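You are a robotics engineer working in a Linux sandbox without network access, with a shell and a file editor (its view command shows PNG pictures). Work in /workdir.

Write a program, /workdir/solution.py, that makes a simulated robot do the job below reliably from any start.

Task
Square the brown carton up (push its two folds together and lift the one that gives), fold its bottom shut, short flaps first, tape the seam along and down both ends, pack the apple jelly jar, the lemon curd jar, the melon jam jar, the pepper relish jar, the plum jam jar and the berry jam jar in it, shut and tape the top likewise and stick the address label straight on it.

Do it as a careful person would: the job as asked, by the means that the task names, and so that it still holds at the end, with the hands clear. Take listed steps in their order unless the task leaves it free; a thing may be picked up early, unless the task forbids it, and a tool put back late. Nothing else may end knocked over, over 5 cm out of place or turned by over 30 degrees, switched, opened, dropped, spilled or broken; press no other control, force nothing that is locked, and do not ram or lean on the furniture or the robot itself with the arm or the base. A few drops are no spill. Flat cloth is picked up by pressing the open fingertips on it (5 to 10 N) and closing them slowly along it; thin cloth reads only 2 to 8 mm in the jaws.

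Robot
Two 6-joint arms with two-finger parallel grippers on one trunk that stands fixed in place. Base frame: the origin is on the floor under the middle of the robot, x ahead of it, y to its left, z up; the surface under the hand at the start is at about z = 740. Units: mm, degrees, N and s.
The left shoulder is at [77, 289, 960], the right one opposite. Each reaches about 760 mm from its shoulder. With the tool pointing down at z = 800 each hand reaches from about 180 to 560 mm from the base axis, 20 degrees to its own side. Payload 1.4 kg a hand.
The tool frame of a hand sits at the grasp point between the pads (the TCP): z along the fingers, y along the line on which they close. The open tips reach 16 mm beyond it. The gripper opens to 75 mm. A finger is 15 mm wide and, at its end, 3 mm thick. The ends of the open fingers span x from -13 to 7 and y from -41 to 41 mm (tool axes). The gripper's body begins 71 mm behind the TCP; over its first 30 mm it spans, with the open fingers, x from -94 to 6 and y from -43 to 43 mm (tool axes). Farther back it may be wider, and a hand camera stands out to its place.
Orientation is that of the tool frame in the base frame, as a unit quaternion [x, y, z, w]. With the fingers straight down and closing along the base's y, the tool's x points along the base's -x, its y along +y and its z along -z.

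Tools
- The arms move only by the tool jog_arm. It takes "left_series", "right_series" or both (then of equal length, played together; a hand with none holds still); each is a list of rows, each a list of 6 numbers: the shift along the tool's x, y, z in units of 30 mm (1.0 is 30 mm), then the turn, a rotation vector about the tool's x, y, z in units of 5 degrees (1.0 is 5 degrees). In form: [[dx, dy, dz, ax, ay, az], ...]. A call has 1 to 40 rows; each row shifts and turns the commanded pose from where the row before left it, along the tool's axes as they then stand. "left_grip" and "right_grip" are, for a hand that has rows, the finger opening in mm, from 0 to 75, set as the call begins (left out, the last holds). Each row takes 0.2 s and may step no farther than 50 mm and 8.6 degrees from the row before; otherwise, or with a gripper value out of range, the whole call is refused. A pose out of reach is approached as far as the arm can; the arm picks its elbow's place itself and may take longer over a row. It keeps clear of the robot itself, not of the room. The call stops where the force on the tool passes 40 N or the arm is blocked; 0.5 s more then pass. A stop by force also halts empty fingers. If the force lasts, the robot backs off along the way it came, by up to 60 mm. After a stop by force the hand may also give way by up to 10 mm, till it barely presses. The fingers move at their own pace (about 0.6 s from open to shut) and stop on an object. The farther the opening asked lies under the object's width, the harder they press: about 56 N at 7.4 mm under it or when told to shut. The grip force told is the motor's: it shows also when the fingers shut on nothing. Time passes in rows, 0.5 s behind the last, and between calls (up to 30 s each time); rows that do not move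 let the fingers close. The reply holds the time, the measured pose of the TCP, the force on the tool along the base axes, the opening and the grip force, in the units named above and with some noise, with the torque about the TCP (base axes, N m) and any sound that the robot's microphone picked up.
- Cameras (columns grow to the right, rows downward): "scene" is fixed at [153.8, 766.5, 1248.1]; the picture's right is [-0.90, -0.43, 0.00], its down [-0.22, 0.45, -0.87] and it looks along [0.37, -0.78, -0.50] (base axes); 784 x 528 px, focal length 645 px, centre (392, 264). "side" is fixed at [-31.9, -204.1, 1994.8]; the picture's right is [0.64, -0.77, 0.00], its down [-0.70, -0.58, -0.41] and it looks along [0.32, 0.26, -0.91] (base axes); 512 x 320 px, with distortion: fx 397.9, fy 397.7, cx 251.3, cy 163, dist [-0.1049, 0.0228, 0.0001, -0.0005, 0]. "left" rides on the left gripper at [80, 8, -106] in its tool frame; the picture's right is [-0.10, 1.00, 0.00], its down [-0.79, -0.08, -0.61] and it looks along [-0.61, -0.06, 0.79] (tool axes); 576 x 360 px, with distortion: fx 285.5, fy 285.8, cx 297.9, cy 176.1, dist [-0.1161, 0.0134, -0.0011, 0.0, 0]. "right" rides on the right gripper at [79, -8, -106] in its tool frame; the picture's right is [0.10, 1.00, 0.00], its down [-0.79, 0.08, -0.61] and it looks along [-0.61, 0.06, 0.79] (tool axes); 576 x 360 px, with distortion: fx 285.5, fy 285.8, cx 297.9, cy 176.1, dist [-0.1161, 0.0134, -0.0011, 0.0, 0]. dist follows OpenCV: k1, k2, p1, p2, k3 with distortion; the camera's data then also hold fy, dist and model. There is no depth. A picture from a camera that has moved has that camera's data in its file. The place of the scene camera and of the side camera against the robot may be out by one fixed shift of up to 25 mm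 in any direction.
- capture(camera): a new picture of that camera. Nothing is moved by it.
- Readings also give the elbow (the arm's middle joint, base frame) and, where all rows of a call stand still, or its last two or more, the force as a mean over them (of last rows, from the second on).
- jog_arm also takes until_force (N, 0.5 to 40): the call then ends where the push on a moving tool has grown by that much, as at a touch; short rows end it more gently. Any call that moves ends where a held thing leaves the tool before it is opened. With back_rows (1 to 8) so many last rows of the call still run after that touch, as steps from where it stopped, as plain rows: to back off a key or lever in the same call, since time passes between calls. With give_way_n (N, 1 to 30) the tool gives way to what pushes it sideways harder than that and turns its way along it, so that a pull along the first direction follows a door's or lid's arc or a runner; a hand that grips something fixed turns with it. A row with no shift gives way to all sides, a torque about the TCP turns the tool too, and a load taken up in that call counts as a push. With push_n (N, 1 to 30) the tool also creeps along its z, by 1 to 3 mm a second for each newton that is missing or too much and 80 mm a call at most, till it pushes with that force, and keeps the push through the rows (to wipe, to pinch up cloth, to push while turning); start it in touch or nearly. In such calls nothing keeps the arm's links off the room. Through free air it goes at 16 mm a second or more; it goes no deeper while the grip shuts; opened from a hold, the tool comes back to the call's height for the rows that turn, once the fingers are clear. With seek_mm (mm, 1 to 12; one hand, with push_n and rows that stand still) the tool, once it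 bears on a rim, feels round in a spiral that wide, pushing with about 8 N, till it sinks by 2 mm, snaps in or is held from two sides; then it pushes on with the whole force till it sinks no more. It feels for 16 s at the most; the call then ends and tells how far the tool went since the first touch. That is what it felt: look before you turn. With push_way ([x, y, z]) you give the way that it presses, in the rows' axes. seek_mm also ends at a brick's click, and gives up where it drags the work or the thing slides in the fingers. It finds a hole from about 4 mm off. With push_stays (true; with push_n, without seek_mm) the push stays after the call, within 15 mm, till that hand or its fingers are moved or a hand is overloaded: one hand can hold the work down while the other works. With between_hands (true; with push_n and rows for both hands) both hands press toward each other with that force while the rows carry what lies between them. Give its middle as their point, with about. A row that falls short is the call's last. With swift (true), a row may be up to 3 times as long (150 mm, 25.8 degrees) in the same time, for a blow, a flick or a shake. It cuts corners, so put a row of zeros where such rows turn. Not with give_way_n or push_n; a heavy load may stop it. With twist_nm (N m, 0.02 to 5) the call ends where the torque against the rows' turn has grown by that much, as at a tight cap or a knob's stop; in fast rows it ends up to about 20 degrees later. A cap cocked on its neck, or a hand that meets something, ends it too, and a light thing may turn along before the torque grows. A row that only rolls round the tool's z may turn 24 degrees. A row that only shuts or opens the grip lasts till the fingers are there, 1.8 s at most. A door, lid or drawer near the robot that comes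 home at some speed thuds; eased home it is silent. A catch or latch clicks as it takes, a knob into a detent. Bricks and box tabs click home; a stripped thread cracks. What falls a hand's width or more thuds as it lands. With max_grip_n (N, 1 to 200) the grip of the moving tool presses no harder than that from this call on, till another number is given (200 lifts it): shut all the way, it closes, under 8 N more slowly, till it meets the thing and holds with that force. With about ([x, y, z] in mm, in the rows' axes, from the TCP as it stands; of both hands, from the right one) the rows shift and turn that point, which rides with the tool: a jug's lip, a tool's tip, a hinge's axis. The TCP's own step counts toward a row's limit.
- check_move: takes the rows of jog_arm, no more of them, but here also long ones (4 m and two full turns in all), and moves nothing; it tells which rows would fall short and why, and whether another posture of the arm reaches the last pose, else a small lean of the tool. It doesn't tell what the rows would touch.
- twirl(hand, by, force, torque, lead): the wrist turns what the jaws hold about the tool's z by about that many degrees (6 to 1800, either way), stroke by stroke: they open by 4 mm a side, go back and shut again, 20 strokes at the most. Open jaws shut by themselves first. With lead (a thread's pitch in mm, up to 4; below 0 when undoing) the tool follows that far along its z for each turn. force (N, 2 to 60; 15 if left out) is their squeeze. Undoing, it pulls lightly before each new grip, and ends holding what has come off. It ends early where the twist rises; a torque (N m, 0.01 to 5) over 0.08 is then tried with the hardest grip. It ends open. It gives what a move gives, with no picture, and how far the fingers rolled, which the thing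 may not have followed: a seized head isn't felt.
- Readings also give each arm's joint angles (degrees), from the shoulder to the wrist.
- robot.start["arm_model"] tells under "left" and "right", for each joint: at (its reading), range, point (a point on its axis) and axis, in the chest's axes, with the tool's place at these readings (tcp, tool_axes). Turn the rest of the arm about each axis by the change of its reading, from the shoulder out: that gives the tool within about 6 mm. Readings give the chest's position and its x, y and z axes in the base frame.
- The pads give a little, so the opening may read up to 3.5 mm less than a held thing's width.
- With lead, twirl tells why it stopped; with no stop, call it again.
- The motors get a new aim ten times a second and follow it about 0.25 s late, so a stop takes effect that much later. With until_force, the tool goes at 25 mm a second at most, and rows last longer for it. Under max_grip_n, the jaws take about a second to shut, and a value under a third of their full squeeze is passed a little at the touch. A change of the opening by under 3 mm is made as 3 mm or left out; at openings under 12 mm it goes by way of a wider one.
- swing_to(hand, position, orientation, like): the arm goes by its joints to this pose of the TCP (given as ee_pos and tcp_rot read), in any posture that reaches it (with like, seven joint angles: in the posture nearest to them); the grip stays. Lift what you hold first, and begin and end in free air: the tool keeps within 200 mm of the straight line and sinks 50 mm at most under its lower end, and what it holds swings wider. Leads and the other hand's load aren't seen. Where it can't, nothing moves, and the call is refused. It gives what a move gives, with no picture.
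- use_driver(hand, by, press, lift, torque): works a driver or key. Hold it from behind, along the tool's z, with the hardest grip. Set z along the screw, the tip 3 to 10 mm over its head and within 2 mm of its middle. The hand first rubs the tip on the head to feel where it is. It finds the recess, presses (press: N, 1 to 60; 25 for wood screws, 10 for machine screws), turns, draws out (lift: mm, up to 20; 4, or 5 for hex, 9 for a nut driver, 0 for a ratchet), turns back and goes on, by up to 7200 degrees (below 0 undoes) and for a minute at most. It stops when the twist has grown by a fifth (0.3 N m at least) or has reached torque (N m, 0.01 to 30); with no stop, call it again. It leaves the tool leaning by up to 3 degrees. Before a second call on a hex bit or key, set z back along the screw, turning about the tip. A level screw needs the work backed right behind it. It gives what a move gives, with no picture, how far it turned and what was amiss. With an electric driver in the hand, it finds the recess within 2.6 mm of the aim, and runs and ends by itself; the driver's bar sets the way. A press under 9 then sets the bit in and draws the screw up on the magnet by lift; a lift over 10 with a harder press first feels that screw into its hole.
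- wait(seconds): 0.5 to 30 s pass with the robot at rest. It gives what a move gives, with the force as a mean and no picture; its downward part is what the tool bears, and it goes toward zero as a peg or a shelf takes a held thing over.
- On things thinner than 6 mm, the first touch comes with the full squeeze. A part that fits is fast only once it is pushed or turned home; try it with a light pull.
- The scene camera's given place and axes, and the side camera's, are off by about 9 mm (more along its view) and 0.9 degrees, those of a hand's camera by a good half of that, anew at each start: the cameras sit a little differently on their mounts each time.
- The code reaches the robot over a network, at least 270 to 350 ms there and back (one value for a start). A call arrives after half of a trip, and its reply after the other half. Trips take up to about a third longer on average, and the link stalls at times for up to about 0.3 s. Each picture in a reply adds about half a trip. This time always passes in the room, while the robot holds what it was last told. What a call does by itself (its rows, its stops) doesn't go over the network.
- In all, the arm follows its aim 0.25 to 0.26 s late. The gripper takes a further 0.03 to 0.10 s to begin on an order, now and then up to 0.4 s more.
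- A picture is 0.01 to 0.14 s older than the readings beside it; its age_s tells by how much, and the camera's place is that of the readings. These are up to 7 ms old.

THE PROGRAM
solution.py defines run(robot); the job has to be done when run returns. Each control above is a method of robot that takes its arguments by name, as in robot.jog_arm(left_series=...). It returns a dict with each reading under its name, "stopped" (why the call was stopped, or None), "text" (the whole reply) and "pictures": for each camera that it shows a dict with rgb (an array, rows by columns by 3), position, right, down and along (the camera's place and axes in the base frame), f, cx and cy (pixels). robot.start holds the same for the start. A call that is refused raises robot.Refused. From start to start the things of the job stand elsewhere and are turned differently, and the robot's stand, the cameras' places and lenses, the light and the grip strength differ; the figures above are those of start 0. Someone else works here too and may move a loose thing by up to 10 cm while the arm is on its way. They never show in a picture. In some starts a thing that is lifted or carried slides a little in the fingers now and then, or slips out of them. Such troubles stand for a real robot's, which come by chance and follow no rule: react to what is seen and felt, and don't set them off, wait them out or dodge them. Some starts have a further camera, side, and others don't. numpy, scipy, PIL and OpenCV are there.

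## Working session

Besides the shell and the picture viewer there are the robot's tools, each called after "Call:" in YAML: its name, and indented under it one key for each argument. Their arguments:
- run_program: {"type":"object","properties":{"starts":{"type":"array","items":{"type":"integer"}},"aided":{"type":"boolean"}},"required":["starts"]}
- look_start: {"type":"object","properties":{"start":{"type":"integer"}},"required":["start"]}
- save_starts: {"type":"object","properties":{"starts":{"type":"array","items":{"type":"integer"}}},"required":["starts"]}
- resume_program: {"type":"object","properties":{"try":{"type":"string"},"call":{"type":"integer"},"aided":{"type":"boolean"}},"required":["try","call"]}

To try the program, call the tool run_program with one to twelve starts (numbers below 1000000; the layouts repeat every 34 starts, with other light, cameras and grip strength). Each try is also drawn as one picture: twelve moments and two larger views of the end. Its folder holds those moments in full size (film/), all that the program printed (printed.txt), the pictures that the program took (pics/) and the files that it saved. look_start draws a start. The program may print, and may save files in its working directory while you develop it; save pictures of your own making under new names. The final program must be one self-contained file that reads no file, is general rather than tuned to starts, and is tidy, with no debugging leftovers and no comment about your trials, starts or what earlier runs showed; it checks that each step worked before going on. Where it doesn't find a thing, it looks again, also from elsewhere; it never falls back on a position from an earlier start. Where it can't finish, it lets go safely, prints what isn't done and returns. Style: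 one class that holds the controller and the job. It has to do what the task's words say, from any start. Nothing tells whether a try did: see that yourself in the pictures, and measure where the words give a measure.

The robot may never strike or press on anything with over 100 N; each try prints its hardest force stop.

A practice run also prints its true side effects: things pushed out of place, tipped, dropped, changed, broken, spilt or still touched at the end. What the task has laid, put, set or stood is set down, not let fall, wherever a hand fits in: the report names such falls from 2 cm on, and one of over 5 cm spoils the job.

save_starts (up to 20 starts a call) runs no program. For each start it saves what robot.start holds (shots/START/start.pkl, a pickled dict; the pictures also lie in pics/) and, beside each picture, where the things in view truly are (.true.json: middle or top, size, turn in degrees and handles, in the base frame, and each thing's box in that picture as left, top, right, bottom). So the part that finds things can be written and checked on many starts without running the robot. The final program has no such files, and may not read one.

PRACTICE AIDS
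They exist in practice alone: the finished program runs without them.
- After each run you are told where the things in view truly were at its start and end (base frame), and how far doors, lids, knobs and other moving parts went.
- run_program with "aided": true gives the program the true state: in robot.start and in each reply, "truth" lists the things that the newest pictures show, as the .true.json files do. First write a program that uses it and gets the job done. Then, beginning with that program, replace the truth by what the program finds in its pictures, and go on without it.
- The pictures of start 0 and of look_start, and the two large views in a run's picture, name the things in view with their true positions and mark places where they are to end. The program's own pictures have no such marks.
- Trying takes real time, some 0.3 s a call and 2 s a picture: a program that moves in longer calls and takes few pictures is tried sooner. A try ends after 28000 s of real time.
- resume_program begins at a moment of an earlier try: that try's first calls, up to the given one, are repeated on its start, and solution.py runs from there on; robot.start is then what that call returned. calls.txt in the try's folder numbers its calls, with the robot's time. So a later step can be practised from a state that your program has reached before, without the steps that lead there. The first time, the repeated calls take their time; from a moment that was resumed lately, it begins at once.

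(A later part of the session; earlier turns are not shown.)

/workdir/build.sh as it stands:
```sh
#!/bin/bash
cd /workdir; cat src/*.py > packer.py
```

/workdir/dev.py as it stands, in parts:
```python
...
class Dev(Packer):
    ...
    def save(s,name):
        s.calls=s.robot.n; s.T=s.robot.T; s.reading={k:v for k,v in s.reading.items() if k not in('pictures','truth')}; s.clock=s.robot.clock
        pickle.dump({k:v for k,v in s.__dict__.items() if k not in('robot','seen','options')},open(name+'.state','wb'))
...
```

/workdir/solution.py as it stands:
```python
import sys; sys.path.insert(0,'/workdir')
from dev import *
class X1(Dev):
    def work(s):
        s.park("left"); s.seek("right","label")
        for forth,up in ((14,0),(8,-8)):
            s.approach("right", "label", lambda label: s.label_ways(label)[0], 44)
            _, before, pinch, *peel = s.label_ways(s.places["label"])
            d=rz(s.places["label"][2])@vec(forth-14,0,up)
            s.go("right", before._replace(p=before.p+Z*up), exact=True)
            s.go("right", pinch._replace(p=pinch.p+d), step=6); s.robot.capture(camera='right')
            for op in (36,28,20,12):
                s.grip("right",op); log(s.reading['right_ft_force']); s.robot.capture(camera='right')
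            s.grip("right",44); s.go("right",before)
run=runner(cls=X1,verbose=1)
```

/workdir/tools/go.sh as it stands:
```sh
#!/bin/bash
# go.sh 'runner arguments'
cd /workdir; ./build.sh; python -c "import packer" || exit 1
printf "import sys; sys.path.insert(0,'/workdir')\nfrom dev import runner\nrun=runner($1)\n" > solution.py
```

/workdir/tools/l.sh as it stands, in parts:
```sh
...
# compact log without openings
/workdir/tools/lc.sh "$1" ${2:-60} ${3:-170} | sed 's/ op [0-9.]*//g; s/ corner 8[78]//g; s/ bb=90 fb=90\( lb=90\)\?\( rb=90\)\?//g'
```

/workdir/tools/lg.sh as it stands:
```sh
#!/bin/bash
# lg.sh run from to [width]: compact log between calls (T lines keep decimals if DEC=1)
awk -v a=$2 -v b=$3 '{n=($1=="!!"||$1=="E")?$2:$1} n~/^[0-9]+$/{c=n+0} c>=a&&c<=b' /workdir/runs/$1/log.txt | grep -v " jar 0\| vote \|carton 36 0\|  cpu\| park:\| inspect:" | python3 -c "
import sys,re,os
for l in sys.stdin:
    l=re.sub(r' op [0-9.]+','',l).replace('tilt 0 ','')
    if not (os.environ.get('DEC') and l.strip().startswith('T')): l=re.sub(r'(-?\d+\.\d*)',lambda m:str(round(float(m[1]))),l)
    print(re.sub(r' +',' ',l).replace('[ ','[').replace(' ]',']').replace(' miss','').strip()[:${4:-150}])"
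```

```bash
cd /workdir && sed 's/  */ /g' runs/120_start4/log.txt | cut -c1-130 | tail -42; ls runs/120_start4/pics | grep png | tr '\n' ' '; python - <<'E'
from PIL import Image
import glob
fs=sorted(glob.glob('/workdir/runs/120_start4/pics/*right.png'))
fs=fs[-11:-6]+fs[-5:]
W,H=200,200
m=Image.new('RGB',(5*300,2*300))
for i,f in enumerate(fs):
    m.paste(Image.open(f).crop((200,40,400,240)).rotate(90).resize((300,300),Image.BICUBIC),(i%5*300,i//5*300))
m.save('/workdir/tmp/m.png')
E
```

```text
resumed /workdir/runs/119_start4/2.state 0.6
 187 park:1235 l [ 387.1 362. 1174.8] miss [-2.6 3.8 1.5] op 74.9
 188 inspect:1271 r [ 528.2 -173.9 925.1] miss [-0.6 -1.1 -3.1] op 74.6
 189 inspect:1272 r [ 527.7 -174. 925.3] miss [-1. -1.2 -2.9] op 74.6
 190 label 0.85 0.87
 190 locate label 36 True [ 601.5 -121.2 0.9] moved [-3.2 -2. 0.2] err [-3.8 -1.1 0.2]
 191 approach:1455 r [ 497.2 -123.2 857.4] miss [-2.3 -0.5 -8.6] op 43.6
 192 approach:1455 r [ 498.8 -123.3 864.9] miss [-0.7 -0.6 -1.1] op 43.6
 193 label 0.85 0.89
 193 locate label 24 True [ 599.4 -120.1 0.5] moved [-2.1 1.1 -0.4] err [-5.9 0. -0.2]
 194 r [ 513.8 -121.6 806.8] miss [ 1.4 -0.7 0.8] op 43.6
 195 r [ 512.8 -120.9 805.9] miss [ 0.4 -0.1 -0.1] op 43.6
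 196 r [ 556.7 -119. 806.8] miss [0.3 1.5 0.8] op 43.6
 198 r [ 556.4 -119.7 804.5] miss [-0. 0.8 -1.5] op 35.6
[-3.7, -0.6, 3.2]
 200 r [ 556.5 -119.5 804.5] miss [ 0.1 1. -1.5] op 27.7
[-2.8, -1.7, 1.6]
 202 r [ 559.4 -118.8 807.3] miss [3. 1.7 1.3] op 19.8
[-2.3, -0.1, 0.9]
 204 r [ 561.9 -118.6 810.4] miss [5.5 1.9 4.4] op 11.9
[-2.2, -0.6, 2.3]
 206 r [ 561.6 -118.7 809.9] miss [5.2 1.7 3.9] op 43.9
 207 r [ 509.5 -122.4 798.3] miss [-2.9 -1.6 -7.7] op 43.9
 208 approach:1455 r [ 495.7 -121.9 859.3] miss [-1.7 -0.9 -6.7] op 43.9
 209 approach:1455 r [ 497.4 -120.8 866.1] miss [-0. 0.2 0.1] op 43.9
 210 label 0.87 0.89
 210 locate label 24 True [ 599.4 -120.1 0.6] moved [-0. -0. 0.1] err [-5.9 -0. -0.1]
 211 r [ 514. -118.9 800.2] miss [1.6 2.1 2.2] op 43.9
 212 r [ 512.3 -121.3 798.7] miss [-0.1 -0.3 0.7] op 43.9
 213 r [ 551.8 -119.7 800.6] miss [1.4 0.9 2.6] op 43.9
 215 r [ 552.3 -118.9 800.4] miss [1.9 1.7 2.4] op 35.6
[-3.6, -1.4, 2.3]
 217 r [ 555.3 -118.4 803.7] miss [4.9 2.2 5.7] op 28.1
[-2.3, -1.1, 1.7]
 219 r [ 558. -118.1 807.1] miss [7.6 2.5 9.1] op 20.1
[-2.1, -0.2, 2.0]
 221 r [ 559.9 -117.5 810. ] miss [ 9.5 3.1 12. ] op 12.2
[-2.8, -0.3, 2.3]
 223 r [ 556.2 -118.9 803.6] miss [5.8 1.7 5.6] op 44.2
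 224 r [ 509. -121.5 799.7] miss [-3.4 -0.5 -6.3] op 44.2
228_right.png 232_right.png 236_right.png 238_right.png 240_right.png 242_right.png 244_right.png 250_right.png 254_right.png 256_right.png 258_right.png 260_right.png 262_right.png 
```

View /workdir/tmp/m.png

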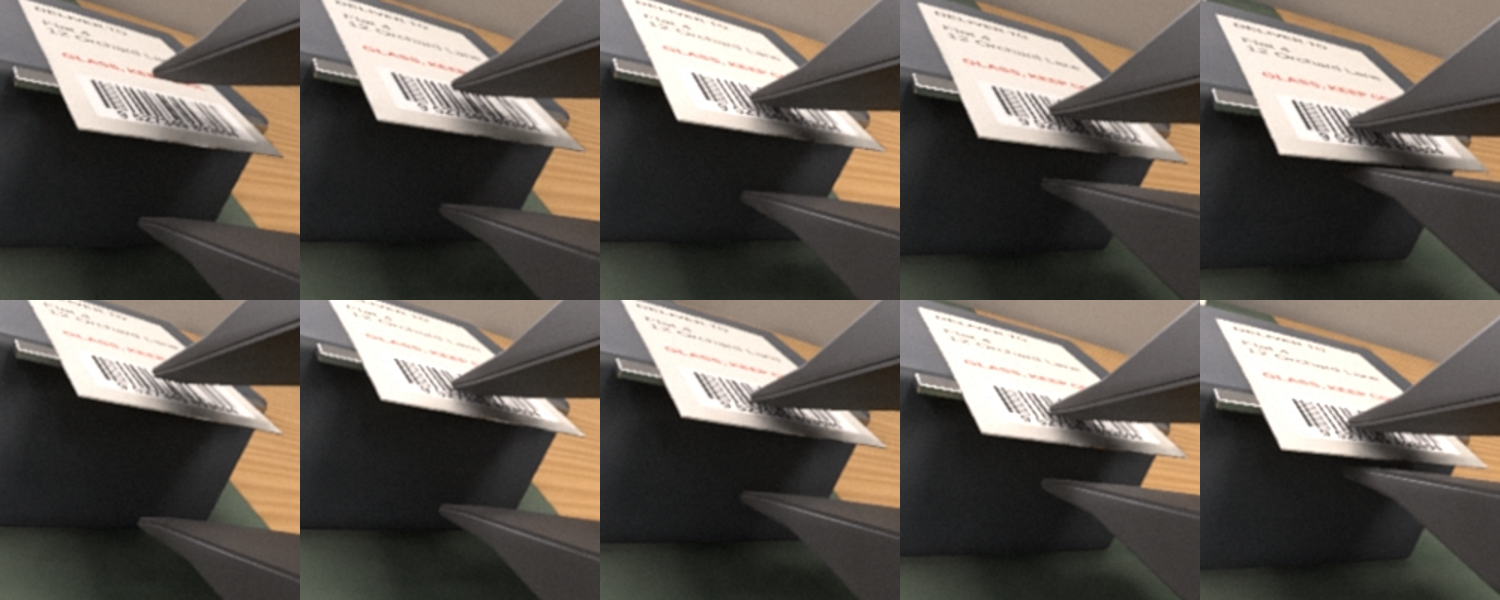

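```bash
cd /workdir && for n in 7:213:228 12:260:275 21:232:250 17:239:258 1:235:275; do IFS=: read s a b <<< $n; echo "## $s"; tools/lg.sh 119_start$s $a $b 170 | grep -A40 "^== 3" | grep -B40 "^== 4\|TROUBLE" -m1 -A2| cut -c1-150; done
```

```text
## 7
## 12
## 21
## 17
## 1
```

```bash
cd /workdir && for s in 7 12 21 17 20; do echo "## $s"; awk '/^== 3/{p=1} p{print} /TROUBLE|^MARK 4/{if(p) exit}' runs/119_start$s/log.txt | grep -v "carton 36\|inspect\|park:\|cpu" | sed 's/  */ /g; s/\[ /[/g' | cut -c1-130; done
```

```text
## 7
== 3 stand the carton up
 E 218 track [426.8 80. 796.8] yaw 0.2 corner 45 [-1.3 6.6 1.7 1.1]
 T track [429.1 81.6 796.9] yaw -0.2 tilt 0 corner 44.5 bb=0.0 bt=0.0 lb=0.0 rb=0.1 rt=0.1
 220 stand_up:1791 r [298. 39. 867.2] miss [1.8 0.3 0.4] op 44.1
 221 stand_up:1791 r [297.4 38.8 866.2] miss [1.1 0.1 -0.6] op 44.1
 222 stand_up:1792 r [322.6 56.3 851.1] miss [0.2 0. -0.4] op 44.1
 !! 223 stopped in row 3 (right hand): the held thing left the tool; the commanded pose is now the measured one []
 224 stand_up:1794 l [365.4 352.4 1063. ] miss [0.6 -1.4 6.2] op 3.9 r [323.4 55.1 864.8] miss [1. -1.2 -1.9] op 15.6
 224 stand_up:1794 r [323.4 55.1 864.8] miss [1. -1.2 -1.9] op 15.6
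 225 take:1494 r [324.7 55.1 868.6] miss [2.3 -1.2 1.8] op 6.9
 225 take right carton 6.9 miss [2.3 -1.2 1.8]
 225 TROUBLE stand the carton up the right hand missed the carton
## 12
== 3 stand the carton up
 E 265 track [431.9 14.9 797.6] yaw -11.0 corner 46 [0.5 5.3 3.6 0.4]
 T track [433.4 15.1 797.3] yaw -11.0 tilt 0 corner 45.3 bb=0.4 bt=0.4 rb=-0.0 rt=-0.0
 267 stand_up:1791 r [293.8 0. 869. ] miss [-1.8 -0.7 1.2] op 44.1
 268 stand_up:1791 r [296.4 1.2 871.3] miss [0.8 0.5 3.6] op 44.1
 269 stand_up:1791 r [294.5 -1.6 865.3] miss [-1.1 -2.3 -2.4] op 44.1
 270 stand_up:1792 r [323. 11.8 852.7] miss [-2. -1.1 -0.5] op 44.1
 271 stand_up:1794 r [323.2 12. 861.9] miss [-1.8 -0.8 -5. ] op 16.0
 272 take:1494 r [325.5 10.7 866.9] miss [0.5 -2.1 -0. ] op 5.3
 272 take right carton 5.3 miss [0.5 -2.1 -0. ]
 272 TROUBLE stand the carton up the right hand missed the carton
## 21
== 3 stand the carton up
 E 237 track [396.1 100.1 804.3] yaw -8.9 corner 54 [-0. 4.5 3. 1.6]
 T track [396.8 101.7 803.8] yaw -8.8 tilt 0 corner 52.8 bb=0.0 bt=-1.0 rb=0.1 rt=2.5
 239 stand_up:1791 r [263.2 86.3 883.7] miss [-1.2 -2. -1.8] op 44.0
 240 stand_up:1791 r [263.7 87.7 884.7] miss [-0.7 -0.5 -0.8] op 44.0
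 241 stand_up:1792 r [290.5 101.7 868.3] miss [-0.1 -0.2 1.7] op 44.0
 242 stand_up:1794 r [291.1 101.5 887.8] miss [0.5 -0.4 -2.2] op 14.8
 243 take:1494 r [293. 104.5 896.7] miss [2.3 2.6 6.8] op 3.3
 243 take right carton 3.3 miss [2.3 2.6 6.8]
 244 stand_up:1796 r [412.6 -71.3 1011. ] miss [-8.5 29. 30. ] op 3.3
 245 stand_up:1798 r [417.3 -77.4 995.4] miss [-3.8 22.9 28.4] op 3.3
 !! 246 ['heard: thud']
 246 release:1501 r [425.6 -94.1 981.5] miss [4.4 6.3 14.5] op 29.6
 247 stand_up:1801 r [414.9 -124.5 1013.8] miss [0.5 0.7 -0.1] op 29.6
 T end [393.1 85.7 793.6] yaw 41.6 tilt 0 corner 41.8 bb=-23.5 bt=-5.1 rb=0.1 rt=8.9
MARK 4 call 249 t 684.4
## 17
== 3 stand the carton up
 E 244 track [475.4 77.5 799.4] yaw -0.1 corner 48 [2. 4.7 2.2 -2.4]
 T track [475.6 88.2 799. ] yaw 0.3 tilt 0 corner 47.0 bb=0.0 bt=0.0 lb=0.0 rb=0.1
 246 stand_up:1791 r [341.4 35.6 861.5] miss [-0.4 -4.1 -3.8] op 44.1
 247 stand_up:1791 r [343.3 39.5 863.8] miss [1.5 -0.3 -1.5] op 44.1
 248 stand_up:1791 r [341.7 36.9 862.2] miss [-0. -2.8 -3.2] op 44.1
 249 stand_up:1792 r [371.7 59.7 859.8] miss [0.8 2.5 3. ] op 44.1
 250 stand_up:1794 r [371.6 59.9 858.2] miss [0.8 2.7 0.1] op 16.0
 251 take:1494 r [373. 58.2 858.9] miss [2.1 1. 0.8] op 2.7
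 251 take right carton 2.7 miss [2.1 1. 0.8]
 252 stand_up:1796 r [422.8 -77.8 977.2] miss [-1.2 2.7 -3.8] op 2.7
 253 stand_up:1798 r [423.2 -79.2 975.4] miss [-0.9 1.2 8.4] op 2.7
 254 release:1501 r [422.9 -78.8 975.6] miss [-1.2 1.6 8.6] op 29.6
 255 stand_up:1801 r [418.3 -104.9 1012.2] miss [-0.2 0.6 -1.7] op 29.6
 T end [363.7 -57.6 866. ] yaw 1.2 tilt 0 corner 45.8 bb=1.4 fb=0.4 lb=0.0 rb=0.1
MARK 4 call 257 t 662.1
## 20
== 3 stand the carton up
 E 215 track [416.3 -28.8 798.3] yaw -0.4 corner 46 [-0.5 4. 4.8 -2.5]
 T track [416. -27.1 798.8] yaw -0.6 tilt 0 corner 47.0 bb=0.0 bt=0.0 lb=0.0 rb=0.0 rt=0.0
 217 stand_up:1791 r [286.3 -68.2 868.6] miss [0.2 -1.1 -2.5] op 44.0
 218 stand_up:1791 r [287.2 -67.8 870.3] miss [1. -0.7 -0.9] op 44.0
 219 stand_up:1791 r [287.6 -67.6 872.3] miss [1.4 -0.5 1.2] op 44.0
 220 stand_up:1792 r [313.3 -47.1 855.3] miss [1.6 2.7 0.7] op 44.0
 221 stand_up:1794 r [312.9 -47.7 873.2] miss [1.2 2.1 0.4] op 17.2
 222 take:1494 r [316.5 -46.2 880.7] miss [4.9 3.6 8. ] op 2.7
 222 take right carton 2.7 miss [4.9 3.6 8. ]
 223 stand_up:1796 r [432. -107.2 980.5] miss [0.2 5.7 -0.5] op 2.6
 224 stand_up:1798 r [439.6 -107.2 975.4] miss [7.7 5.7 8.4] op 2.6
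 225 release:1501 r [439.4 -106.7 975.6] miss [7.6 6.2 8.6] op 29.6
 226 stand_up:1801 r [427.1 -136.5 1014.6] miss [0.8 1.5 0.7] op 29.6
 T end [424.8 -72.4 866. ] yaw -5.8 tilt 0 corner 42.6 bb=-3.9 fb=0.4 lb=0.0 rb=0.0
MARK 4 call 228 t 602.1
```

```bash
cd /workdir && DEC=0 tools/lg.sh 119_start17 279 312 150; echo; tools/lg.sh 119_start26 255 305 150; echo;  tools/lg.sh 119_start5 344 410 150
```

```text
E 283 track [365 -60 866] yaw 1 corner 45 [-2 0 -4 2]
T track [363.3 -57.9 866.] yaw 1.4 corner 45.8 bb=1.4 fb=0.4 lb=0.0 rb=0.1
285 nip:1806 l [305 66 1010] [-1 1 -2]
286 nip:1806 l [307 64 1010] [0 0 -2]
287 nip:1806 l [308 65 1011] [1 0 0]
288 nip:1807 l [306 40 976] [-1 0 2]
289 take:1494 l [306 40 974] [-1 0 0]
289 take left carton's flap 3 [-1 0 0]
290 fold_short_flap:1825 r [334 -191 978] [-1 -1 2]
291 fold_short_flap:1825 r [334 -190 974] [-1 1 -2]
292 fold_short_flap:1825 r [334 -189 975] [0 1 -1]
293 fold_short_flap:1827 r [399 -85 951] [13 -27 7]
294 fold_short_flap:1829 r [402 -86 934] [15 -36 22]
295 fold_short_flap:1829 r [403 -86 934] [16 -35 21]
296 fold_short_flap:1829 r [402 -85 932] [16 -35 20]
297 fold_short_flap:1829 r [403 -85 932] [17 -35 20]
298 fold_short_flap:1829 r [395 -87 929] [9 -37 17]
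299 fold_short_flap:1834 r [381 -130 983] [-1 -1 -2]
300 release:1501 l [308 51 974] [0 10 0]
301 fold_short_flap:1836 l [308 68 1018] [2 0 2]
301 TROUBLE fold the bottom's right flap a short flap does not go down
at ['<lambda>:2082', 'fold_short_flap:1838', 'require:970']
T trouble [386.4 -15. 866.] yaw 1.6 corner 73.2 bb=-1.3 fb=-1.2 lb=0.0 rb=12.6
303 release:1501 l [307 68 1018] [0 1 2]
304 withdraw:2114 l [307 82 1069] [1 -1 1]
305 release:1501 r [382 -130 985] [0 -1 -1]
306 withdraw:2114 r [382 -146 1034] [0 0 -1]
== 5 fold the bottom's right flap
312 carton 120 0

E 259 track [378 -98 866] yaw 2 corner 46 [0 2 -2 3]
T track [376 -97 866] yaw 2 corner 47 bb=1 fb=0 lb=0 rb=0
261 nip:1806 l [319 24 1010] [2 -1 -1]
262 nip:1806 l [318 24 1008] [0 -1 -4]
263 nip:1806 l [317 25 1013] [0 0 1]
264 nip:1807 l [319 1 977] [0 0 3]
265 take:1494 l [318 0 976] [0 -1 2]
265 take left carton's flap 2 [0 -1 2]
266 fold_short_flap:1825 r [353 -234 978] [2 -6 2]
267 fold_short_flap:1825 r [351 -227 976] [0 2 0]
268 fold_short_flap:1825 r [350 -226 976] [-1 3 0]
269 fold_short_flap:1827 r [412 -133 947] [12 -37 3]
270 fold_short_flap:1829 r [413 -135 932] [14 -46 20]
271 fold_short_flap:1829 r [413 -135 930] [14 -46 18]
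272 fold_short_flap:1829 r [412 -135 928] [12 -46 16]
273 fold_short_flap:1829 r [414 -134 926] [14 -45 14]
274 fold_short_flap:1829 r [404 -136 923] [5 -47 10]
275 fold_short_flap:1834 r [398 -170 983] [1 -3 -2]
276 release:1501 l [322 3 975] [3 2 1]
277 fold_short_flap:1836 l [319 29 1018] [2 0 2]
277 TROUBLE fold the bottom's right flap a short flap does not go down
at ['<lambda>:2082', 'fold_short_flap:1838', 'require:970']
T trouble [398 -60 866] yaw 3 corner 71 bb=-3 fb=-1 lb=0 rb=16
279 release:1501 l [318 29 1018] [1 1 2]
280 withdraw:2114 l [318 44 1070] [1 1 3]
281 release:1501 r [398 -170 986] [2 -3 0]
282 withdraw:2114 r [403 -185 1034] [5 0 -1]
== 5 fold the bottom's right flap
E 288 track [398 -60 866] yaw 3 corner 70 [0 19 0 14]
T track [397 -61 866] yaw 3 corner 71 bb=-3 fb=-1 lb=0 rb=16 rt=0
290 nip:1806 l [318 48 1014] [-2 -2 2]
291 nip:1806 l [320 49 1012] [0 -1 0]
292 nip:1807 l [322 26 977] [1 -1 3]
293 take:1494 l [322 25 976] [1 -1 2]
293 take left carton's flap 2 [1 -1 2]
294 fold_short_flap:1825 r [386 -205 975] [1 -3 -1]
295 fold_short_flap:1825 r [385 -202 976] [0 0 0]
296 fold_short_flap:1827 r [397 -84 942] [-6 2 -2]
297 fold_short_flap:1829 r [396 -81 910] [-6 -2 -2]
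298 fold_short_flap:1832 r [402 -84 887] [-1 0 0]
299 fold_short_flap:1834 r [402 -159 987] [1 -2 1]
300 release:1501 l [323 24 977] [2 -2 3]
301 fold_short_flap:1836 l [321 56 1017] [2 2 1]
T end [403 -41 866] yaw 2 corner 87 bb=-2 fb=-1 lb=0 rb=101
MARK 6 call 303 t 806
== 6 fold the bottom's left flap

E 349 track [438 -60 866] yaw -2 corner 87 [65 70 1 1]
T track [436 -59 866] yaw -2 corner 87 bb=0 fb=-1 lb=106 rb=66
350 hold_short_flaps:1845 l [457 48 959] [0 0 0]
351 hold_short_flaps:1846 l [452 16 919] [-3 0 -4]
352 hold_short_flaps:1847 r [412 -78 996] [0 -1 0]
353 hold_short_flaps:1848 r [413 -75 961] [1 -1 -5]
354 hold_short_flaps:1848 r [411 -75 964] [-1 0 -2]
355 hold_short_flaps:1848 r [412 -74 969] [0 0 3]
356 hold_short_flaps:1849 r [411 -65 914] [-2 -6 -5]
357 hold_short_flaps:1851 l [456 88 965] [1 2 -3]
358 nip:1806 l [511 66 990] [-1 -1 -2]
359 nip:1806 l [512 67 987] [0 0 -4]
360 nip:1806 l [512 66 994] [0 -1 3]
361 nip:1807 l [512 26 979] [0 -1 8]
362 take:1494 l [513 25 978] [0 -2 7]
362 take left carton's flap 3 [0 -2 7]
363 fold_long_flaps:1884 l [461 28 928] [-5 -1 6]
364 fold_front_flap:1859 r [414 -75 1025] [2 0 4]
365 fold_front_flap:1860 r [330 -20 982] [-2 3 2]
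366 fold_front_flap:1860 r [330 -22 980] [-1 2 0]
367 fold_front_flap:1860 r [331 -23 980] [0 0 0]
368 push:1865 r [378 -34 958] [-19 -8 -12] l [468 29 928] [2 1 6]
369 push:1865 r [342 -23 981] [-2 1 -1] l [467 29 928] [2 0 6]
370 push:1865 r [401 -40 965] [4 -15 -5] l [467 28 928] [2 0 6]
371 push:1865 r [421 -38 933] [-4 -12 8] l [468 28 927] [3 -1 6]
372 push:1865 r [375 -27 984] [-1 -2 -4] l [468 28 927] [3 -1 6]
373 fold_long_flaps:1889 r [420 -151 984] [2 -6 -2]
374 fold_long_flaps:1889 r [418 -144 987] [0 1 0]
375 fold_long_flaps:1890 r [423 -146 933] [-9 -1 -2]
376 fold_long_flaps:1891 l [470 26 931] [4 -2 -1]
377 release:1501 l [471 26 932] [4 -2 0]
378 fold_long_flaps:1893 l [448 74 933] [2 0 -5]
379 fold_long_flaps:1894 r [423 -145 932] [-12 0 12]
T end [448 -62 866] yaw -2 corner 88 bb=80 fb=80 lb=89 lt=-1 rb=89
MARK 8 call 381 t 990
== 8 tack the bottom
382 approach:1455 l [471 503 820] [1 0 0]
383 gun 1 1
383 locate gun 24 True [523 478 -40] moved [-7 2 0] err [3 -2 0]
384 take_gun:1903 l [464 504 746] [1 -2 2]
385 take_gun:1903 l [464 504 746] [2 -2 2]
386 take_gun:1903 l [464 504 746] [1 -2 2]
387 take:1494 l [464 506 746] [1 0 2]
387 take left gun 22 [0 0 0]
388 take_gun:1906 l [462 504 760] [-1 -2 -5]
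389 tack:1963 l [443 160 975] [-2 0 -2]
390 tack:1964 l [434 -37 950] [-5 3 -4]
391 tack:1964 l [438 -42 956] [-1 -1 2]
392 tack:1964 l [438 -40 956] [0 0 1]
393 roll_on_top:1945 l [442 -42 941] [4 -1 9]
394 roll_on_top:1945 l [438 -37 941] [-1 4 0]
394 feel {'left': -9}
395 roll_on_top:1947 l [441 18 942] [0 -9 1]
396 roll_on_top:1948 l [445 32 941] [4 1 -2]
397 tack:1966 l [448 182 956] [2 3 -1]
398 tack:1967 r [436 -144 994] [1 1 4]
T end [460 -61 866] yaw 3 corner 87 bb=49 fb=45 lb=89 rb=89
MARK 9 call 400 t 1040
== 9 tape the bottom
E 404 track [464 -62 866] yaw 3 corner 87 [90 90 90 90]
T track [460 -61 866] yaw 3 corner 87 bb=49 fb=45 lb=89 rb=89
405 tape:1978 r [406 -101 947] [-3 2 2]
406 tape:1978 r [408 -101 946] [-1 2 0]
407 tape:1978 r [410 -103 946] [1 0 1]
408 tape:1979 r [415 -101 937] [6 2 17]
409 tape:1979 r [411 -103 940] [3 0 3]
409 feel {'right': -20}
409 TROUBLE tape the bottom the hand did not come down on the carton
at ['tape:1980', 'require:970']
T trouble [463 -62 866] yaw 4 corner 87 bb=49 fb=57 lb=89 rb=89
```

```bash
cd /workdir; for d in runs/119_start*; do echo -n "$d "; grep -h "fold_short_flap:1827" $d/log.txt | sed 's/.*miss//; s/op.*//; s/  */ /g' | tr -d '\n'; echo; done; for d in runs/119_start*; do echo -n "$d "; grep -h -A1 "fold_long_flaps:1894" $d/log.txt | sed 's/.*miss//; s/op.*//; s/T end.*corner//; s/[lr][bt]=[-0-9.]*//g; s/  */ /g' | tr -d '\n'; grep -h "feel {'left'[^,]*}" $d/log.txt | sed 's/.*left..//' | tr -d '\n'; echo; done; tools/go.sh "upto=6,strict=True,verbose=2,split=True"
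```

```text
runs/119_start1  [-5.6 -3.9 -4.1]  [-6.6 1.1 2.5]  [-8.1 -2.8 1.5]  [0.3 0.8 3.7] 
runs/119_start10  [-4.7 -4.1 -5.2]  [-5.7 1.7 2. ]  [-8.8 -3.9 -1.1]  [-6.3 2.8 0.1] 
runs/119_start12 
runs/119_start17  [ 12.9 -27.2 7.4] 
runs/119_start18  [-3.1 -2. -1.1]  [-6.7 6.2 1.6]  [-6.5 -1.9 -2.3]  [-7.4 6.7 0.5] 
runs/119_start2  [-3.9 -2.8 -3.5]  [-8.4 4.5 1.2]  [-9.6 -4.6 -1.3]  [-3.1 1.4 1.3] 
runs/119_start20  [-2.3 -2. -2.3]  [-4.2 2.1 1.7]  [-3.1 -0.9 -0.1]  [-3.1 3.2 1.9] 
runs/119_start21 
runs/119_start26  [ 12.2 -37.1 3.2]  [-6.5 2.2 -1.5]  [-7.3 2.8 2.9]  [-2.6 1.2 0.1]  [-4.8 2.4 1. ] 
runs/119_start4  [-4.9 -0.9 -0.1]  [-7. 2.5 2.2]  [-5.1 0.6 0.3]  [-3.6 1.6 3.1] 
runs/119_start5  [-2.2 -2.5 -1.9]  [-5.9 12.9 -1.5] 
runs/119_start7 
runs/119_start1  [1.6 4.9 9.1]  87.4 bb=89.4 fb=90.3 -- [6. 1.5 8.2]  87.4 bt=90.3 ft=88.9  5.3} 4.3} 10.8}
runs/119_start10  [-0.6 6.2 8.4]  87.4 bb=90.3 fb=90.3 -- [1.6 3.4 7.8]  87.4 bt=90.3 ft=90.3  6.5} 6.8} 3.5} 3.1}
runs/119_start12 
runs/119_start17 
runs/119_start18  [-1.1 4.8 11.5]  87.7 bb=90.3 fb=90.3 -- [-2.4 7.2 10.1]  87.4 bt=90.3 ft=90.3  1.8} -0.2} 0.8}
runs/119_start2  [ 8.9 4.9 10.1]  87.4 bb=87.9 fb=90.3 -- [8.2 3.3 9.2]  87.4 bt=90.3 ft=88.0  -4.5} 4.5} 3.7} 3.7} 3.2}
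runs/119_start20  [-3. -0.8 7.2]  87.4 bb=90.3 fb=90.3 -- [-7.5 0.9 6.6]  87.4 bt=89.5 ft=90.3  4.3} 4.3} 3.9} 4.4}
runs/119_start21 
runs/119_start26  [2. 0.2 8.2]  87.4 bb=89.4 fb=90.3 -- [-1. 3.7 8.2]  87.4 bt=90.3 ft=90.3  5.7} 6.0} 6.6}
runs/119_start4  [ 4. -0.1 6.4]  87.4 bb=89.4 fb=90.3 -- [ 5.1 -1.2 6.1]  87.4 bt=90.3 ft=89.6  -6.6} -5.6} 5.8} 5.3} 5.0} 4.5}
runs/119_start5  [-11.5 0.2 11.8]  87.7 bb=80.1 fb=79.5  -9.1}
runs/119_start7 
```

Call:
resume_program:
  try: "119_start17"
  call: 279
  aided: true

```text
start 17: the program ran to its end; ended at 785 s after 49 calls; force stops 0; side effects: none; picture: runs/121_start17/film.png
truly, at the start (base frame, mm): brown carton middle [490.0, 277.0, 742.0], turned -80.0 degrees; apple jelly jar middle [448.0, -33.0, 761.0], turned 71.0 degrees; brown carton inside top [446.0, 269.0, 818.0], turned -80.0 degrees; lemon curd jar middle [361.0, -80.0, 761.0], turned 43.0 degrees; melon jam jar middle [564.0, -48.0, 761.0], turned -75.0 degrees; pepper relish jar middle [446.0, -114.0, 761.0], turned -76.0 degrees; plum jam jar middle [683.0, -2.0, 761.0], turned -38.0 degrees; berry jam jar middle [531.0, -133.0, 761.0], turned -108.0 degrees; address label middle [666.0, -114.0, 815.0], turned -93.0 degrees; brown carton back bottom flap middle [430.0, 113.0, 751.0], turned to 0.0 degrees (shut 90.0, open 0.0); brown carton right bottom flap middle [439.0, 84.0, 744.0], turned to -0.0 degrees (shut 90.0, open 0.0); brown carton front bottom flap middle [402.0, 261.0, 742.0], turned to 0.0 degrees (shut 90.0, open 0.0); brown carton left bottom flap middle [401.0, 291.0, 748.0], turned to 0.0 degrees (shut 90.0, open 0.0); brown carton back wall middle [517.0, 129.0, 751.0], turned to 178.0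 degrees (shut 90.0, open 0.0); brown carton right wall middle [522.0, 100.0, 744.0], turned to 2.0 degrees (shut 90.0, open 0.0); brown carton left wall middle [484.0, 306.0, 748.0], turned to 2.0 degrees (shut 90.0, open 0.0)
truly, at the end (base frame, mm): brown carton middle [312.0, -5.0, 866.0], turned -89.0 degrees; apple jelly jar middle [340.0, -580.0, 761.0], turned -79.0 degrees; brown carton inside top [389.0, -4.0, 911.0], turned -89.0 degrees; lemon curd jar middle [422.0, -577.0, 761.0], turned -118.0 degrees; melon jam jar middle [341.0, -492.0, 761.0], turned -124.0 degrees; pepper relish jar middle [421.0, -496.0, 761.0], turned -147.0 degrees; plum jam jar middle [334.0, -402.0, 761.0], turned -108.0 degrees; berry jam jar middle [422.0, -410.0, 761.0], turned 152.0 degrees; address label middle [666.0, -114.0, 815.0], turned -93.0 degrees; brown carton right bottom flap middle [392.0, -78.0, 902.0], turned to 107.0 degrees (shut 90.0, open 0.0); brown carton left bottom flap middle [387.0, 99.0, 951.0], turned to 0.0 degrees (shut 90.0, open 0.0); brown carton front bottom flap middle [312.0, -5.0, 955.0], turned to -0.7 degrees (shut 90.0, open 0.0); brown carton right wall middle [391.0, -114.0, 866.0], turned to 87.3 degrees (shut 90.0, open 0.0); brown carton back bottom flap middle [465.0, -10.0, 955.0], turned to 1.0 degrees (shut 90.0, open 0.0); brown carton left wall middle [387.0, 99.0, 866.0], turned to 87.3 degrees (shut 90.0, open 0.0); brown carton back wall middle [466.0, -10.0, 866.0], turned to 92.7 degrees (shut 90.0, open 0.0)
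truly, parts that move: brown carton back bottom flap turns from 90 (shut) to 0 (open) degrees: 0 at the start, -9.8 to 1.5 on the way, 1 at the end; brown carton right bottom flap turns from 90 (shut) to 0 (open) degrees: -0 at the start, -0 to 126.6 on the way, 107 at the end; brown carton front bottom flap turns from 90 (shut) to 0 (open) degrees: 0 at the start, -0.7 to 0.4 on the way, -0.7 at the end; brown carton left bottom flap turns from 90 (shut) to 0 (open) degrees: 0 at the start, 0 to 0 on the way, 0 at the end; brown carton back wall turns from 90 (shut) to 0 (open) degrees: 178 at the start, 78.2 to 178 on the way, 92.7 at the end; brown carton right wall turns from 90 (shut) to 0 (open) degrees: 2 at the start, 2 to 101.8 on the way, 87.3 at the end; brown carton left wall turns from 90 (shut) to 0 (open) degrees: 2 at the start, 2 to 101.8 on the way, 87.3 at the end; brown carton left top flap turns from 90 (shut) to 0 (open) degrees: 0 at the start, -0.3 to 0 on the way, -0.3 at the end
```

```bash
cd /workdir && DEC=1 tools/lg.sh 121_start17 285 330 150 | paste - - | cut -c1-170
```

```text
285 nip:1806 l [306 67 1010] [-1 2 -2]	286 nip:1806 l [306 65 1011] [0 0 -1]
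287 nip:1807 l [306 42 974] [-1 2 0]	288 take:1494 l [307 42 974] [-1 1 0]
288 take left carton's flap 3 [-1 1 0]	289 fold_short_flap:1825 r [334 -190 976] [0 0 0]
T [366.5 -57.6 866.3] yaw 0.5 corner 46.6 bb=1.4 fb=-0.4 lb=0.0 rb=0.1	291 fold_short_flap:1827 r [357 -166 976] [2 2 0]
T [366.5 -57.6 866.3] yaw 0.4 corner 46.7 bb=1.4 fb=-0.4 lb=0.0 rb=0.1	293 fold_short_flap:1827 r [375 -145 977] [2 1 0]
T [380. -38.7 866.] yaw 0.9 corner 63.9 bb=1.0 fb=-0.5 lb=0.0 rb=3.1	295 fold_short_flap:1827 r [381 -124 976] [0 1 0]
T [386.4 -19.8 866.] yaw 1.1 corner 79.0 bb=1.0 fb=-0.5 lb=0.0 rb=5.8	297 fold_short_flap:1827 r [381 -106 975] [0 -1 -2]
T [387.6 -5.3 866.1] yaw 1.1 corner 89.9 bb=1.0 fb=-0.5 lb=0.0 rb=10.4	299 fold_short_flap:1827 r [380 -93 971] [-1 -3 -1]
T [387.4 -4.8 866.] yaw 1.2 corner 90.6 bb=1.0 fb=-0.5 lb=0.0 rb=23.6	301 fold_short_flap:1827 r [380 -74 958] [-4 -3 -2]
T [387.6 -4.7 866.] yaw 1.2 corner 90.6 bb=1.0 fb=-0.6 lb=0.0 rb=47.5	303 fold_short_flap:1827 r [381 -62 941] [-6 -5 -2]
T [388.5 -4.2 865.9] yaw 1.5 corner 90.4 bb=1.0 fb=-0.7 lb=0.0 rb=71.2	305 fold_short_flap:1829 r [382 -56 930] [-4 -3 -1]
T [388.5 -4.2 866.] yaw 1.5 corner 90.4 bb=1.0 fb=-0.7 lb=0.0 rb=85.8	307 fold_short_flap:1829 r [384 -51 911] [-3 -1 -1]
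T [388.6 -4.3 866.] yaw 1.6 corner 90.4 bb=1.0 fb=-0.7 lb=0.0 rb=107.6	309 fold_short_flap:1832 r [387 -48 900] [1 4 0]
T [388.1 -9.9 865.8] yaw 1.1 corner 87.2 bb=1.0 fb=-0.7 lb=0.0 rb=116.0 rt=0.4	311 fold_short_flap:1832 r [389 -54 889] [3 3 2]
T [387.4 -11.8 865.8] yaw 0.8 corner 86.8 bb=1.0 fb=-0.7 lb=0.0 rb=126.6 rt=0.4	313 fold_short_flap:1834 r [387 -52 908] [0 -2 -4]
T [387.4 -10.7 865.9] yaw 0.7 corner 87.3 bb=1.0 fb=-0.7 lb=0.0 rb=108.3	315 fold_short_flap:1834 r [386 -52 925] [-1 0 -4]
T [387.4 -10.7 865.9] yaw 0.7 corner 87.3 bb=1.0 fb=-0.7 lb=0.0 rb=108.1	317 fold_short_flap:1834 r [385 -60 940] [-1 -2 -4]
T [387.4 -10.7 865.9] yaw 0.7 corner 87.3 bb=1.0 fb=-0.7 lb=0.0 rb=107.9	319 fold_short_flap:1834 r [382 -73 958] [-1 -2 -3]
T [387.4 -10.7 866.] yaw 0.7 corner 87.3 bb=1.0 fb=-0.7 lb=0.0 rb=107.6	321 fold_short_flap:1834 r [380 -91 970] [-1 -1 -2]
T [387.4 -10.7 866.] yaw 0.7 corner 87.3 bb=1.0 fb=-0.7 lb=0.0 rb=107.3	323 fold_short_flap:1834 r [380 -130 984] [-2 -2 -2]
T [387.4 -10.7 865.9] yaw 0.7 corner 87.3 bb=1.0 fb=-0.7 lb=0.0 rb=107.1	325 release:1501 l [308 40 974] [0 0 0]
326 fold_short_flap:1836 l [307 69 1018] [0 1 2]	T end [387.4 -10.7 865.9] yaw 0.7 corner 87.3 bb=1.0 fb=-0.7 lb=0.0 rb=107.0
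MARK 6 call 328 t 784	
```

```bash
cd /workdir && awk '/^== 2/{p=1} p{print} /^MARK 3/{exit}' runs/119_start4/log.txt | grep "locate\|feel\|TROUBLE\|slide:1552" | sed 's/  */ /g; s/\[ /[/g; s/miss[^]]*]//g; s/op [0-9.]*//g' | cut -c1-130; tools/lg.sh 119_start26 422 470 260 | grep -v "^J" | head -40
```

```text
 190 locate flat 36 True [560.4 228.2 112.6] moved [0.2 -0.8 0.1] err [-0.1 -1.3 -0. ]
 196 feel {'left': -6.6}
 200 slide:1552 l [477.6 138.3 807.1]  
 204 locate flat 36 False [482.4 140.3 50.1] moved [0. 0. 0.] err [-22. 18.1 -28.6]
 204 locate flat 144 True [500.2 121.4 79. ] moved [17.8 -18.9 29. ] err [-4.2 -0.8 0.4]
 209 feel {'left': 0.9, 'right': -2.8}
 213 slide:1552 l [482.2 173.1 800.6]   r [372.1 -3. 800.3]  
 217 locate flat 36 False [420. 85. 19.8] moved [0. 0. 0.] err [-111.7 -8.6 -60.9]
 217 locate flat 144 True [529. 92.9 80.9] moved [109. 7.9 61.2] err [-2.6 -0.7 0.3]
 223 feel {'left': -5.6}
 227 slide:1552 l [414.1 88.9 806.7]  
 231 locate flat 36 False [420. 85. 19.] moved [0. 0. 0.] err [-11.1 -33.4 -58.6]
 231 locate flat 144 True [431.7 112.7 77.5] moved [11.7 27.7 58.4] err [0.6 -5.6 -0.2]
 237 feel {'left': -1.3, 'right': -2.5}
 241 slide:1552 l [468.6 167. 803.3]   r [361.5 -14.5 801.8]  
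 245 locate flat 36 True [430.6 75.9 21.8] moved [8.4 -2.1 7.3] err [-4. 0.5 0.2]
 251 feel {'left': -1.9, 'right': -1.4}
 255 slide:1552 l [455.6 165.6 803.8]   r [390.3 -39.6 801.8]  
 259 locate flat 36 True [424.5 83. 14.6] moved [4.5 13. 14.6] err [-4.4 0.4 -0.1]
 265 feel {'left': -2.7, 'right': -0.6}
 269 slide:1552 l [447.8 166.5 805.8]   r [397.3 -39.9 800.6]  
 273 locate flat 36 True [420.8 85.9 12.7] moved [0.8 15.9 12.7] err [-4.6 -0.1 0. ]
 279 feel {'left': -2.4, 'right': -0.9}
 283 slide:1552 l [445.2 167.5 805.5]   r [400.1 -41.3 803. ]  
 287 locate flat 36 True [418.4 84.6 13. ] moved [-1.6 14.6 13. ] err [-4. -0.3 0.4]
 293 feel {'left': -3.0, 'right': -0.8}
 297 slide:1552 l [446.4 167. 806.7]   r [401. -40.9 802.2]  
 301 locate flat 36 True [416.7 83.3 13.1] moved [-3.3 13.3 13.1] err [-3.7 -1.7 0.4]
 305 feel {'left': -2.4, 'right': -0.8}
 309 slide:1552 l [450.2 165.8 806.3]   r [400.5 -40.4 801.8]  
 309 TROUBLE square the carton up the flat carton does not go to its place
 320 locate flat 36 True [418.3 80.7 12.5] moved [-1.7 10.7 12.5] err [-0.1 -3.2 -0.1]
 326 feel {'left': -2.3, 'right': -0.5}
 330 slide:1552 l [438.5 172.6 804.7]   r [411.5 -33.4 800.7]  
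 334 locate flat 36 True [423.2 76.7 2.5] moved [3.2 6.7 2.5] err [-5.2 -1.4 -0.2]
 340 feel {'left': -1.8, 'right': -1.2}
 344 slide:1552 l [430.1 167.7 804.1]   r [420.8 -33. 801.9]  
 348 locate flat 36 True [429.8 72.6 1.5] moved [9.8 2.6 1.5] err [0.7 -5.4 -0.1]
 354 feel {'left': -2.4, 'right': -0.9}
 358 slide:1552 l [421.1 175.2 804.6]   r [418.4 -32.1 802.9]  
 362 locate flat 36 True [428.4 78.2 0.7] moved [8.4 8.2 0.7] err [0.5 -4.8 0.1]
 369 feel {'left': -2.6, 'right': -0.0}
427 carton 120 0
E 431 track [408 -36 866] yaw 7 corner 86 [93 90 92 90]
T track [409 -36 866] yaw 6 corner 87 bb=90 fb=90 lb=90 rb=90
432 slide:1539 r [414 -115 965] [0 1 0]
433 slide:1539 l [403 42 971] [0 -2 6]
434 slide:1540 l [402 42 967] [0 -2 2]
435 slide:1540 l [404 42 966] [1 -2 1]
436 slide:1541 l [404 49 925] [1 5 5] r [414 -120 925] [0 -4 5]
437 slide:1541 l [402 50 925] [-1 6 1] r [412 -120 926] [-3 -4 0]
437 feel {'left': -5, 'right': -6}
438 slide:1547 l [407 46 925] [-3 7 0] r [405 -124 926] [6 -4 0]
439 slide:1551 l [407 45 925] [-6 10 0] r [403 -123 926] [8 -6 0]
440 slide:1551 l [407 45 925] [-9 14 0] r [400 -122 926] [7 -7 0]
441 slide:1552 l [419 32 977] [4 1 2] r [396 -119 977] [3 -5 1]
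E 446 track [411 -41 866] yaw 1 corner 86 [93 90 92 90]
T track [411 -40 866] yaw 1 corner 87 bb=90 fb=90 lb=90 rb=90
447 quarter_turn:2027 l [393 85 857] [-1 2 -9]
449 quarter_turn:2027 r [395 -170 864] [-3 -3 -2]
450 quarter_turn:2028 l [392 84 860] [-2 0 -6] r [402 -166 868] [3 0 2]
!! 451 ['left hand out of reach, approached as far as the arm can: row 1 (row 1: joint 4 at its end (1 is at the shoulder); short by 7 mm and 3 degrees)']
451 TROUBLE tip the carton over a place was out of reach
at ['tip_over:2035', 'quarter_turn:2028', 'settle:1091', 'play:1060']
T trouble [411 -40 866] yaw 1 corner 87 bb=90 fb=90 lb=90 lt=0 rb=90
453 release:1501 l [396 85 859] [0 0 0]
454 withdraw:2114 l [383 110 891] [-5 -2 0]
455 release:1501 r [396 -167 861] [-2 0 -2]
456 withdraw:2114 r [376 -191 875] [-16 3 -18]
== 10 tip the carton over
463 carton 120 0
E 467 track [410 -39 866] yaw 1 corner 87 [96 90 92 90]
T track [411 -40 866] yaw 1 corner 87 bb=90 fb=90 lb=90 rb=90
468 quarter_turn:2027 l [386 84 867] [-6 -2 0]
469 quarter_turn:2027 r [398 -167 874] [0 -3 7]
470 quarter_turn:2028 l [395 82 868] [2 -3 2] r [401 -165 870] [2 0 3]
```

```bash
cd /workdir && grep -H "TROUBLE.*held thing left" runs/*/log.txt | sed 's/  */ /g; s/; the comm.*//' | cut -c1-150; tools/lg.sh 119_start18 78 100 150 | head -30; cat src/50_seeing.py | sed -n 1,135p
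```

```text
runs/084_start3/log.txt: 117 TROUBLE move the jars aside stopped in row 6 (right hand): the held thing left the tool
runs/114_start3/log.txt: 380 TROUBLE tack the bottom stopped in row 16 (left hand): the held thing left the tool
runs/114_start7/log.txt: 253 TROUBLE move the jars aside stopped in row 5 (right hand): the held thing left the tool
runs/119_start10/log.txt: 88 TROUBLE move the jars aside stopped in row 4 (right hand): the held thing left the tool
79 approach:1455 r [415 -233 853] [1 -1 -1]
80 approach:1455 r [414 -232 853] [0 0 -1]
81 locate lemon curd 24 True [417 -239 0] moved [-3 -3 0] err [-2 -3 0]
82 pick_jar:1566 r [414 -237 808] [-1 0 0]
83 pick_jar:1567 r [417 -239 775] [0 0 0]
84 take:1494 r [417 -239 775] [0 0 0]
84 take right lemon curd 40 [0 0 0]
84 TROUBLE move the jars aside the right handed the lemon curd
at ['clear_table:1611', 'pick_jar:1569', 'take:1495', 'require:970']
T trouble [522 83 746] yaw -15 corner 2 bb=0 bt=0 rb=0 rt=0
86 release:1501 l [363 353 1054] [-2 -1 -3]
87 withdraw:2114 l [354 351 1108] [1 -1 -2]
88 release:1501 r [416 -239 774] [-1 0 -1]
89 withdraw:2114 r [412 -238 829] [0 -2 -2]
== 1 move the jars aside
93 approach:1455 r [415 -233 854] [0 -1 0]
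94 locate lemon curd 24 False [417 -239 0] moved [0 0 0] err [-66 -5 0]
97 locate lemon curd 36 False [417 -239 0] moved [0 0 0] err [-66 -5 0]
97 locate lemon curd 144 True [482 -234 0] moved [64 5 0] err [-1 0 0]
98 approach:1455 r [475 -233 857] [1 0 2]
99 approach:1455 r [475 -234 854] [0 -1 -1]
100 locate lemon curd 24 True [479 -237 0] moved [-2 -3 0] err [-3 -3 0]

    # ------------------------------------------------------------ seeing

    def view_of(self, camera, picture):
        """A picture as a view; a hand's camera is placed by the arm's joints."""
        rgb, f, centre = rectified(picture, self.gains[camera])
        p, R = camera_pose(picture)
        arms = np.vstack([self.arm_now(hand) for hand in HANDS])
        if camera in HANDS:
            seat, seat_axes = self.seat[camera]
            state = self.links(camera, inverse(camera, p - R @ seat_axes.T @ seat, R @ seat_axes.T)[0])
        else:
            state = (p, R)
        view = self.located(View(camera, rgb, p, R, f, centre, arms, state, {}), self.error)
        if camera in HANDS:
            own = moved(self.balls(camera), *true_pose(camera, state, self.error[camera]))
            arms = np.vstack([own, self.arm_now(OTHER[camera])])
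        return view._replace(arms=arms[np.linalg.norm(arms[:, :3] - view.p, axis=1) > arms[:, 3] + 32])

    def located(self, view, error):
        """A view with its camera where the errors put it."""
        if view.camera in HANDS:
            (p, R), (seat, seat_axes) = true_pose(view.camera, view.state, error[view.camera]), self.seat[view.camera]
            mount = error[view.camera][MOUNT]
            return view._replace(p=p + R @ (seat + mount[:3]), R=R @ turn(mount[3:]) @ seat_axes)
        (p, R), off = view.state, error[view.camera]
        return view._replace(p=p + off[:3], R=turn(off[3:]) @ R)

    def look(self, *cameras):
        return [self.view_of(c, self.robot.capture(camera=c)["pictures"][c]) for c in cameras]

    def viewpoints(self, hand, target, distances):
        """Free way points from which a hand's camera sees a target past the fingers, with their postures."""
        seat, seat_axes = self.seat[hand]
        sight, clearance = seat_axes @ unit(vec(0, -0.2, 1)), self.clearance(hand)
        for azimuth, tilt, roll, distance in product(range(-180, 180, 20), (0.01, 15, 30, 45), range(-180, 180, 30), distances):
            R = lean(azimuth, tilt, roll)
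            way = Way(target - R @ (seat + sight * distance), R)
            if (R @ sight)[2] < -0.65:
                q, margin = self.reach(hand, way)
                if margin > 8 and clearance(q) > CLEAR:
                    yield way, q

    def park(self, *hands):
        for hand in hands:
            self.travel(hand, self.parking[hand])

    def choose_parking(self, scene):
        """Places for idle hands from which they hide little of the table from the scene camera."""
        spots = vec(*product(range(300, 601, 50), range(-200, 301, 50), (760, 860)))
        for hand in HANDS:
            ways = [Way(shoulder(hand) + rz(azimuth * SIDE[hand]) @ vec(out, 0, up), lean(azimuth * SIDE[hand], tilt))
                    for azimuth in (10, 30, 50, 75) for out, up, tilt in ((260, 30, 0), (300, 110, 25), (320, 220, 55))]
            seen = [visible(scene._replace(arms=self.arm(hand, self.reach(hand, way)[0], self.balls(hand))), spots).mean()
                    for way in ways]
            self.parking[hand] = ways[np.argmax(seen + np.linspace(0.05, 0, len(ways)))]

    def tour(self, hand, target, count):
        """Pictures of a target from postures that differ as much as may be."""
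        ways, postures = zip(*self.viewpoints(hand, target, (290, 360, 440)))
        postures = np.array(postures) * (1.5, 1.5, 1.5, 1, 1, 0.5)
        chosen = [np.linalg.norm(postures - postures.mean(0), axis=1).argmin()]
        while len(chosen) < count:
            chosen.append(np.linalg.norm(postures[:, None] - postures[chosen], axis=2).min(1).argmax())
        views, last = [], chosen[0]
        while chosen:
            last = chosen.pop(np.linalg.norm(postures[chosen] - postures[last], axis=1).argmin())
            self.travel(hand, ways[last], grip=75)
            self.rest(hand)
            views += self.look(hand)
        self.park(hand)
        return views

    def inspect(self, hand, target, distance=330, rank=0):
        """A picture of a target, from above if that can be had; rank picks other viewpoints."""
        now = self.posture(hand)
        sight = self.seat[hand][1][:, 2]
        ways = sorted(self.viewpoints(hand, target, (distance, 1.25 * distance, 1.6 * distance)), key=lambda w:
                      np.linalg.norm(w[1] - now) / 2 + 150 * (w[0].R @ sight)[2] + np.linalg.norm(w[0].p - target) / 3)
        if not ways:
            return []
        self.travel(hand, ways[rank * 7 % len(ways)][0])
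        self.rest(hand)
        return self.look(hand)

    # ------------------------------------------------------------ finding things

    def candidates(self, name, views, near, reach, step, turns=(0,), count=1):
        """The likeliest places (x, y, yaw) of a thing around a place, each with its score."""
        shape, tone, _ = KINDS[name]
        found = peaks(*search(views, tone, placed(shape, *near),
                              vec(*near[:2], TABLE + 40), reach, step, turns), count)
        return [(near + change, score) for change, score in found]

    def refined(self, name, views, rough):
        """A thing's place fitted to its edges, and the share of them that was found."""
        shape, tone, _ = KINDS[name]
        points = placed(shape, *rough).points
        views = sorted(views, key=lambda v: -visible(v, points).mean() * unit(v.p - points[0])[2] / np.linalg.norm(v.p - points[0]))
        return fit(views[:6], tone, lambda v: placed(shape, *v), rough,
                   (10, 10, 0 if name in JAR_HUES else 5), (6, 4, 3), slack=1.5)

    def find(self, name, views, near, reach, turns=(0,), step=6, least=0.3):
        """Look for a thing in pictures and note its place; False if it is not there."""
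        for rough, score in self.candidates(name, views, near, reach, step, turns):
            where, share = self.refined(name, views, rough)
            self.note(name, score, share)
            if score > least and share > least / 1.5:
                self.places[name] = slits_to_the_left(views, where) if name == "flat" else where
                return True
        return False

    def find_jars(self, views, near, reach):
        """Look for jars, told apart by their lids; gives the places of those seen."""
        seen = {}
        for rough, score in self.candidates("apple jelly", views, vec(*near[:2], 0), reach, 4, count=9):
            where, share = self.refined("apple jelly", views, rough)
            lid = colours_at(views, np.vstack([circle(vec(*where[:2], JAR_TOP - down), radius).points
                                               for radius, down in ((20, 0), (24, 4))]))
            self.note('jar', score, share)
            if score > 0.2 and share > 0.3 and len(lid):
                votes = {name: hue_share(lid, hue) for name, hue in JAR_HUES.items()}
                name = max(votes, key=votes.get)
                self.note('vote', name, votes[name])
                if votes[name] > 0.45:
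                    seen.setdefault(name, where)
        return seen

    # ------------------------------------------------------------ calibrating

    def flat_edges(self, view):
        """The flat carton's edges in a picture whose camera may be some degrees out."""
        tone, rough = lit_card_tone, self.places["flat"]
        start = [*self.candidates("flat", [view], rough, 70, 10, np.arange(-15, 16, 3)), (rough, 0)][0][0]
```

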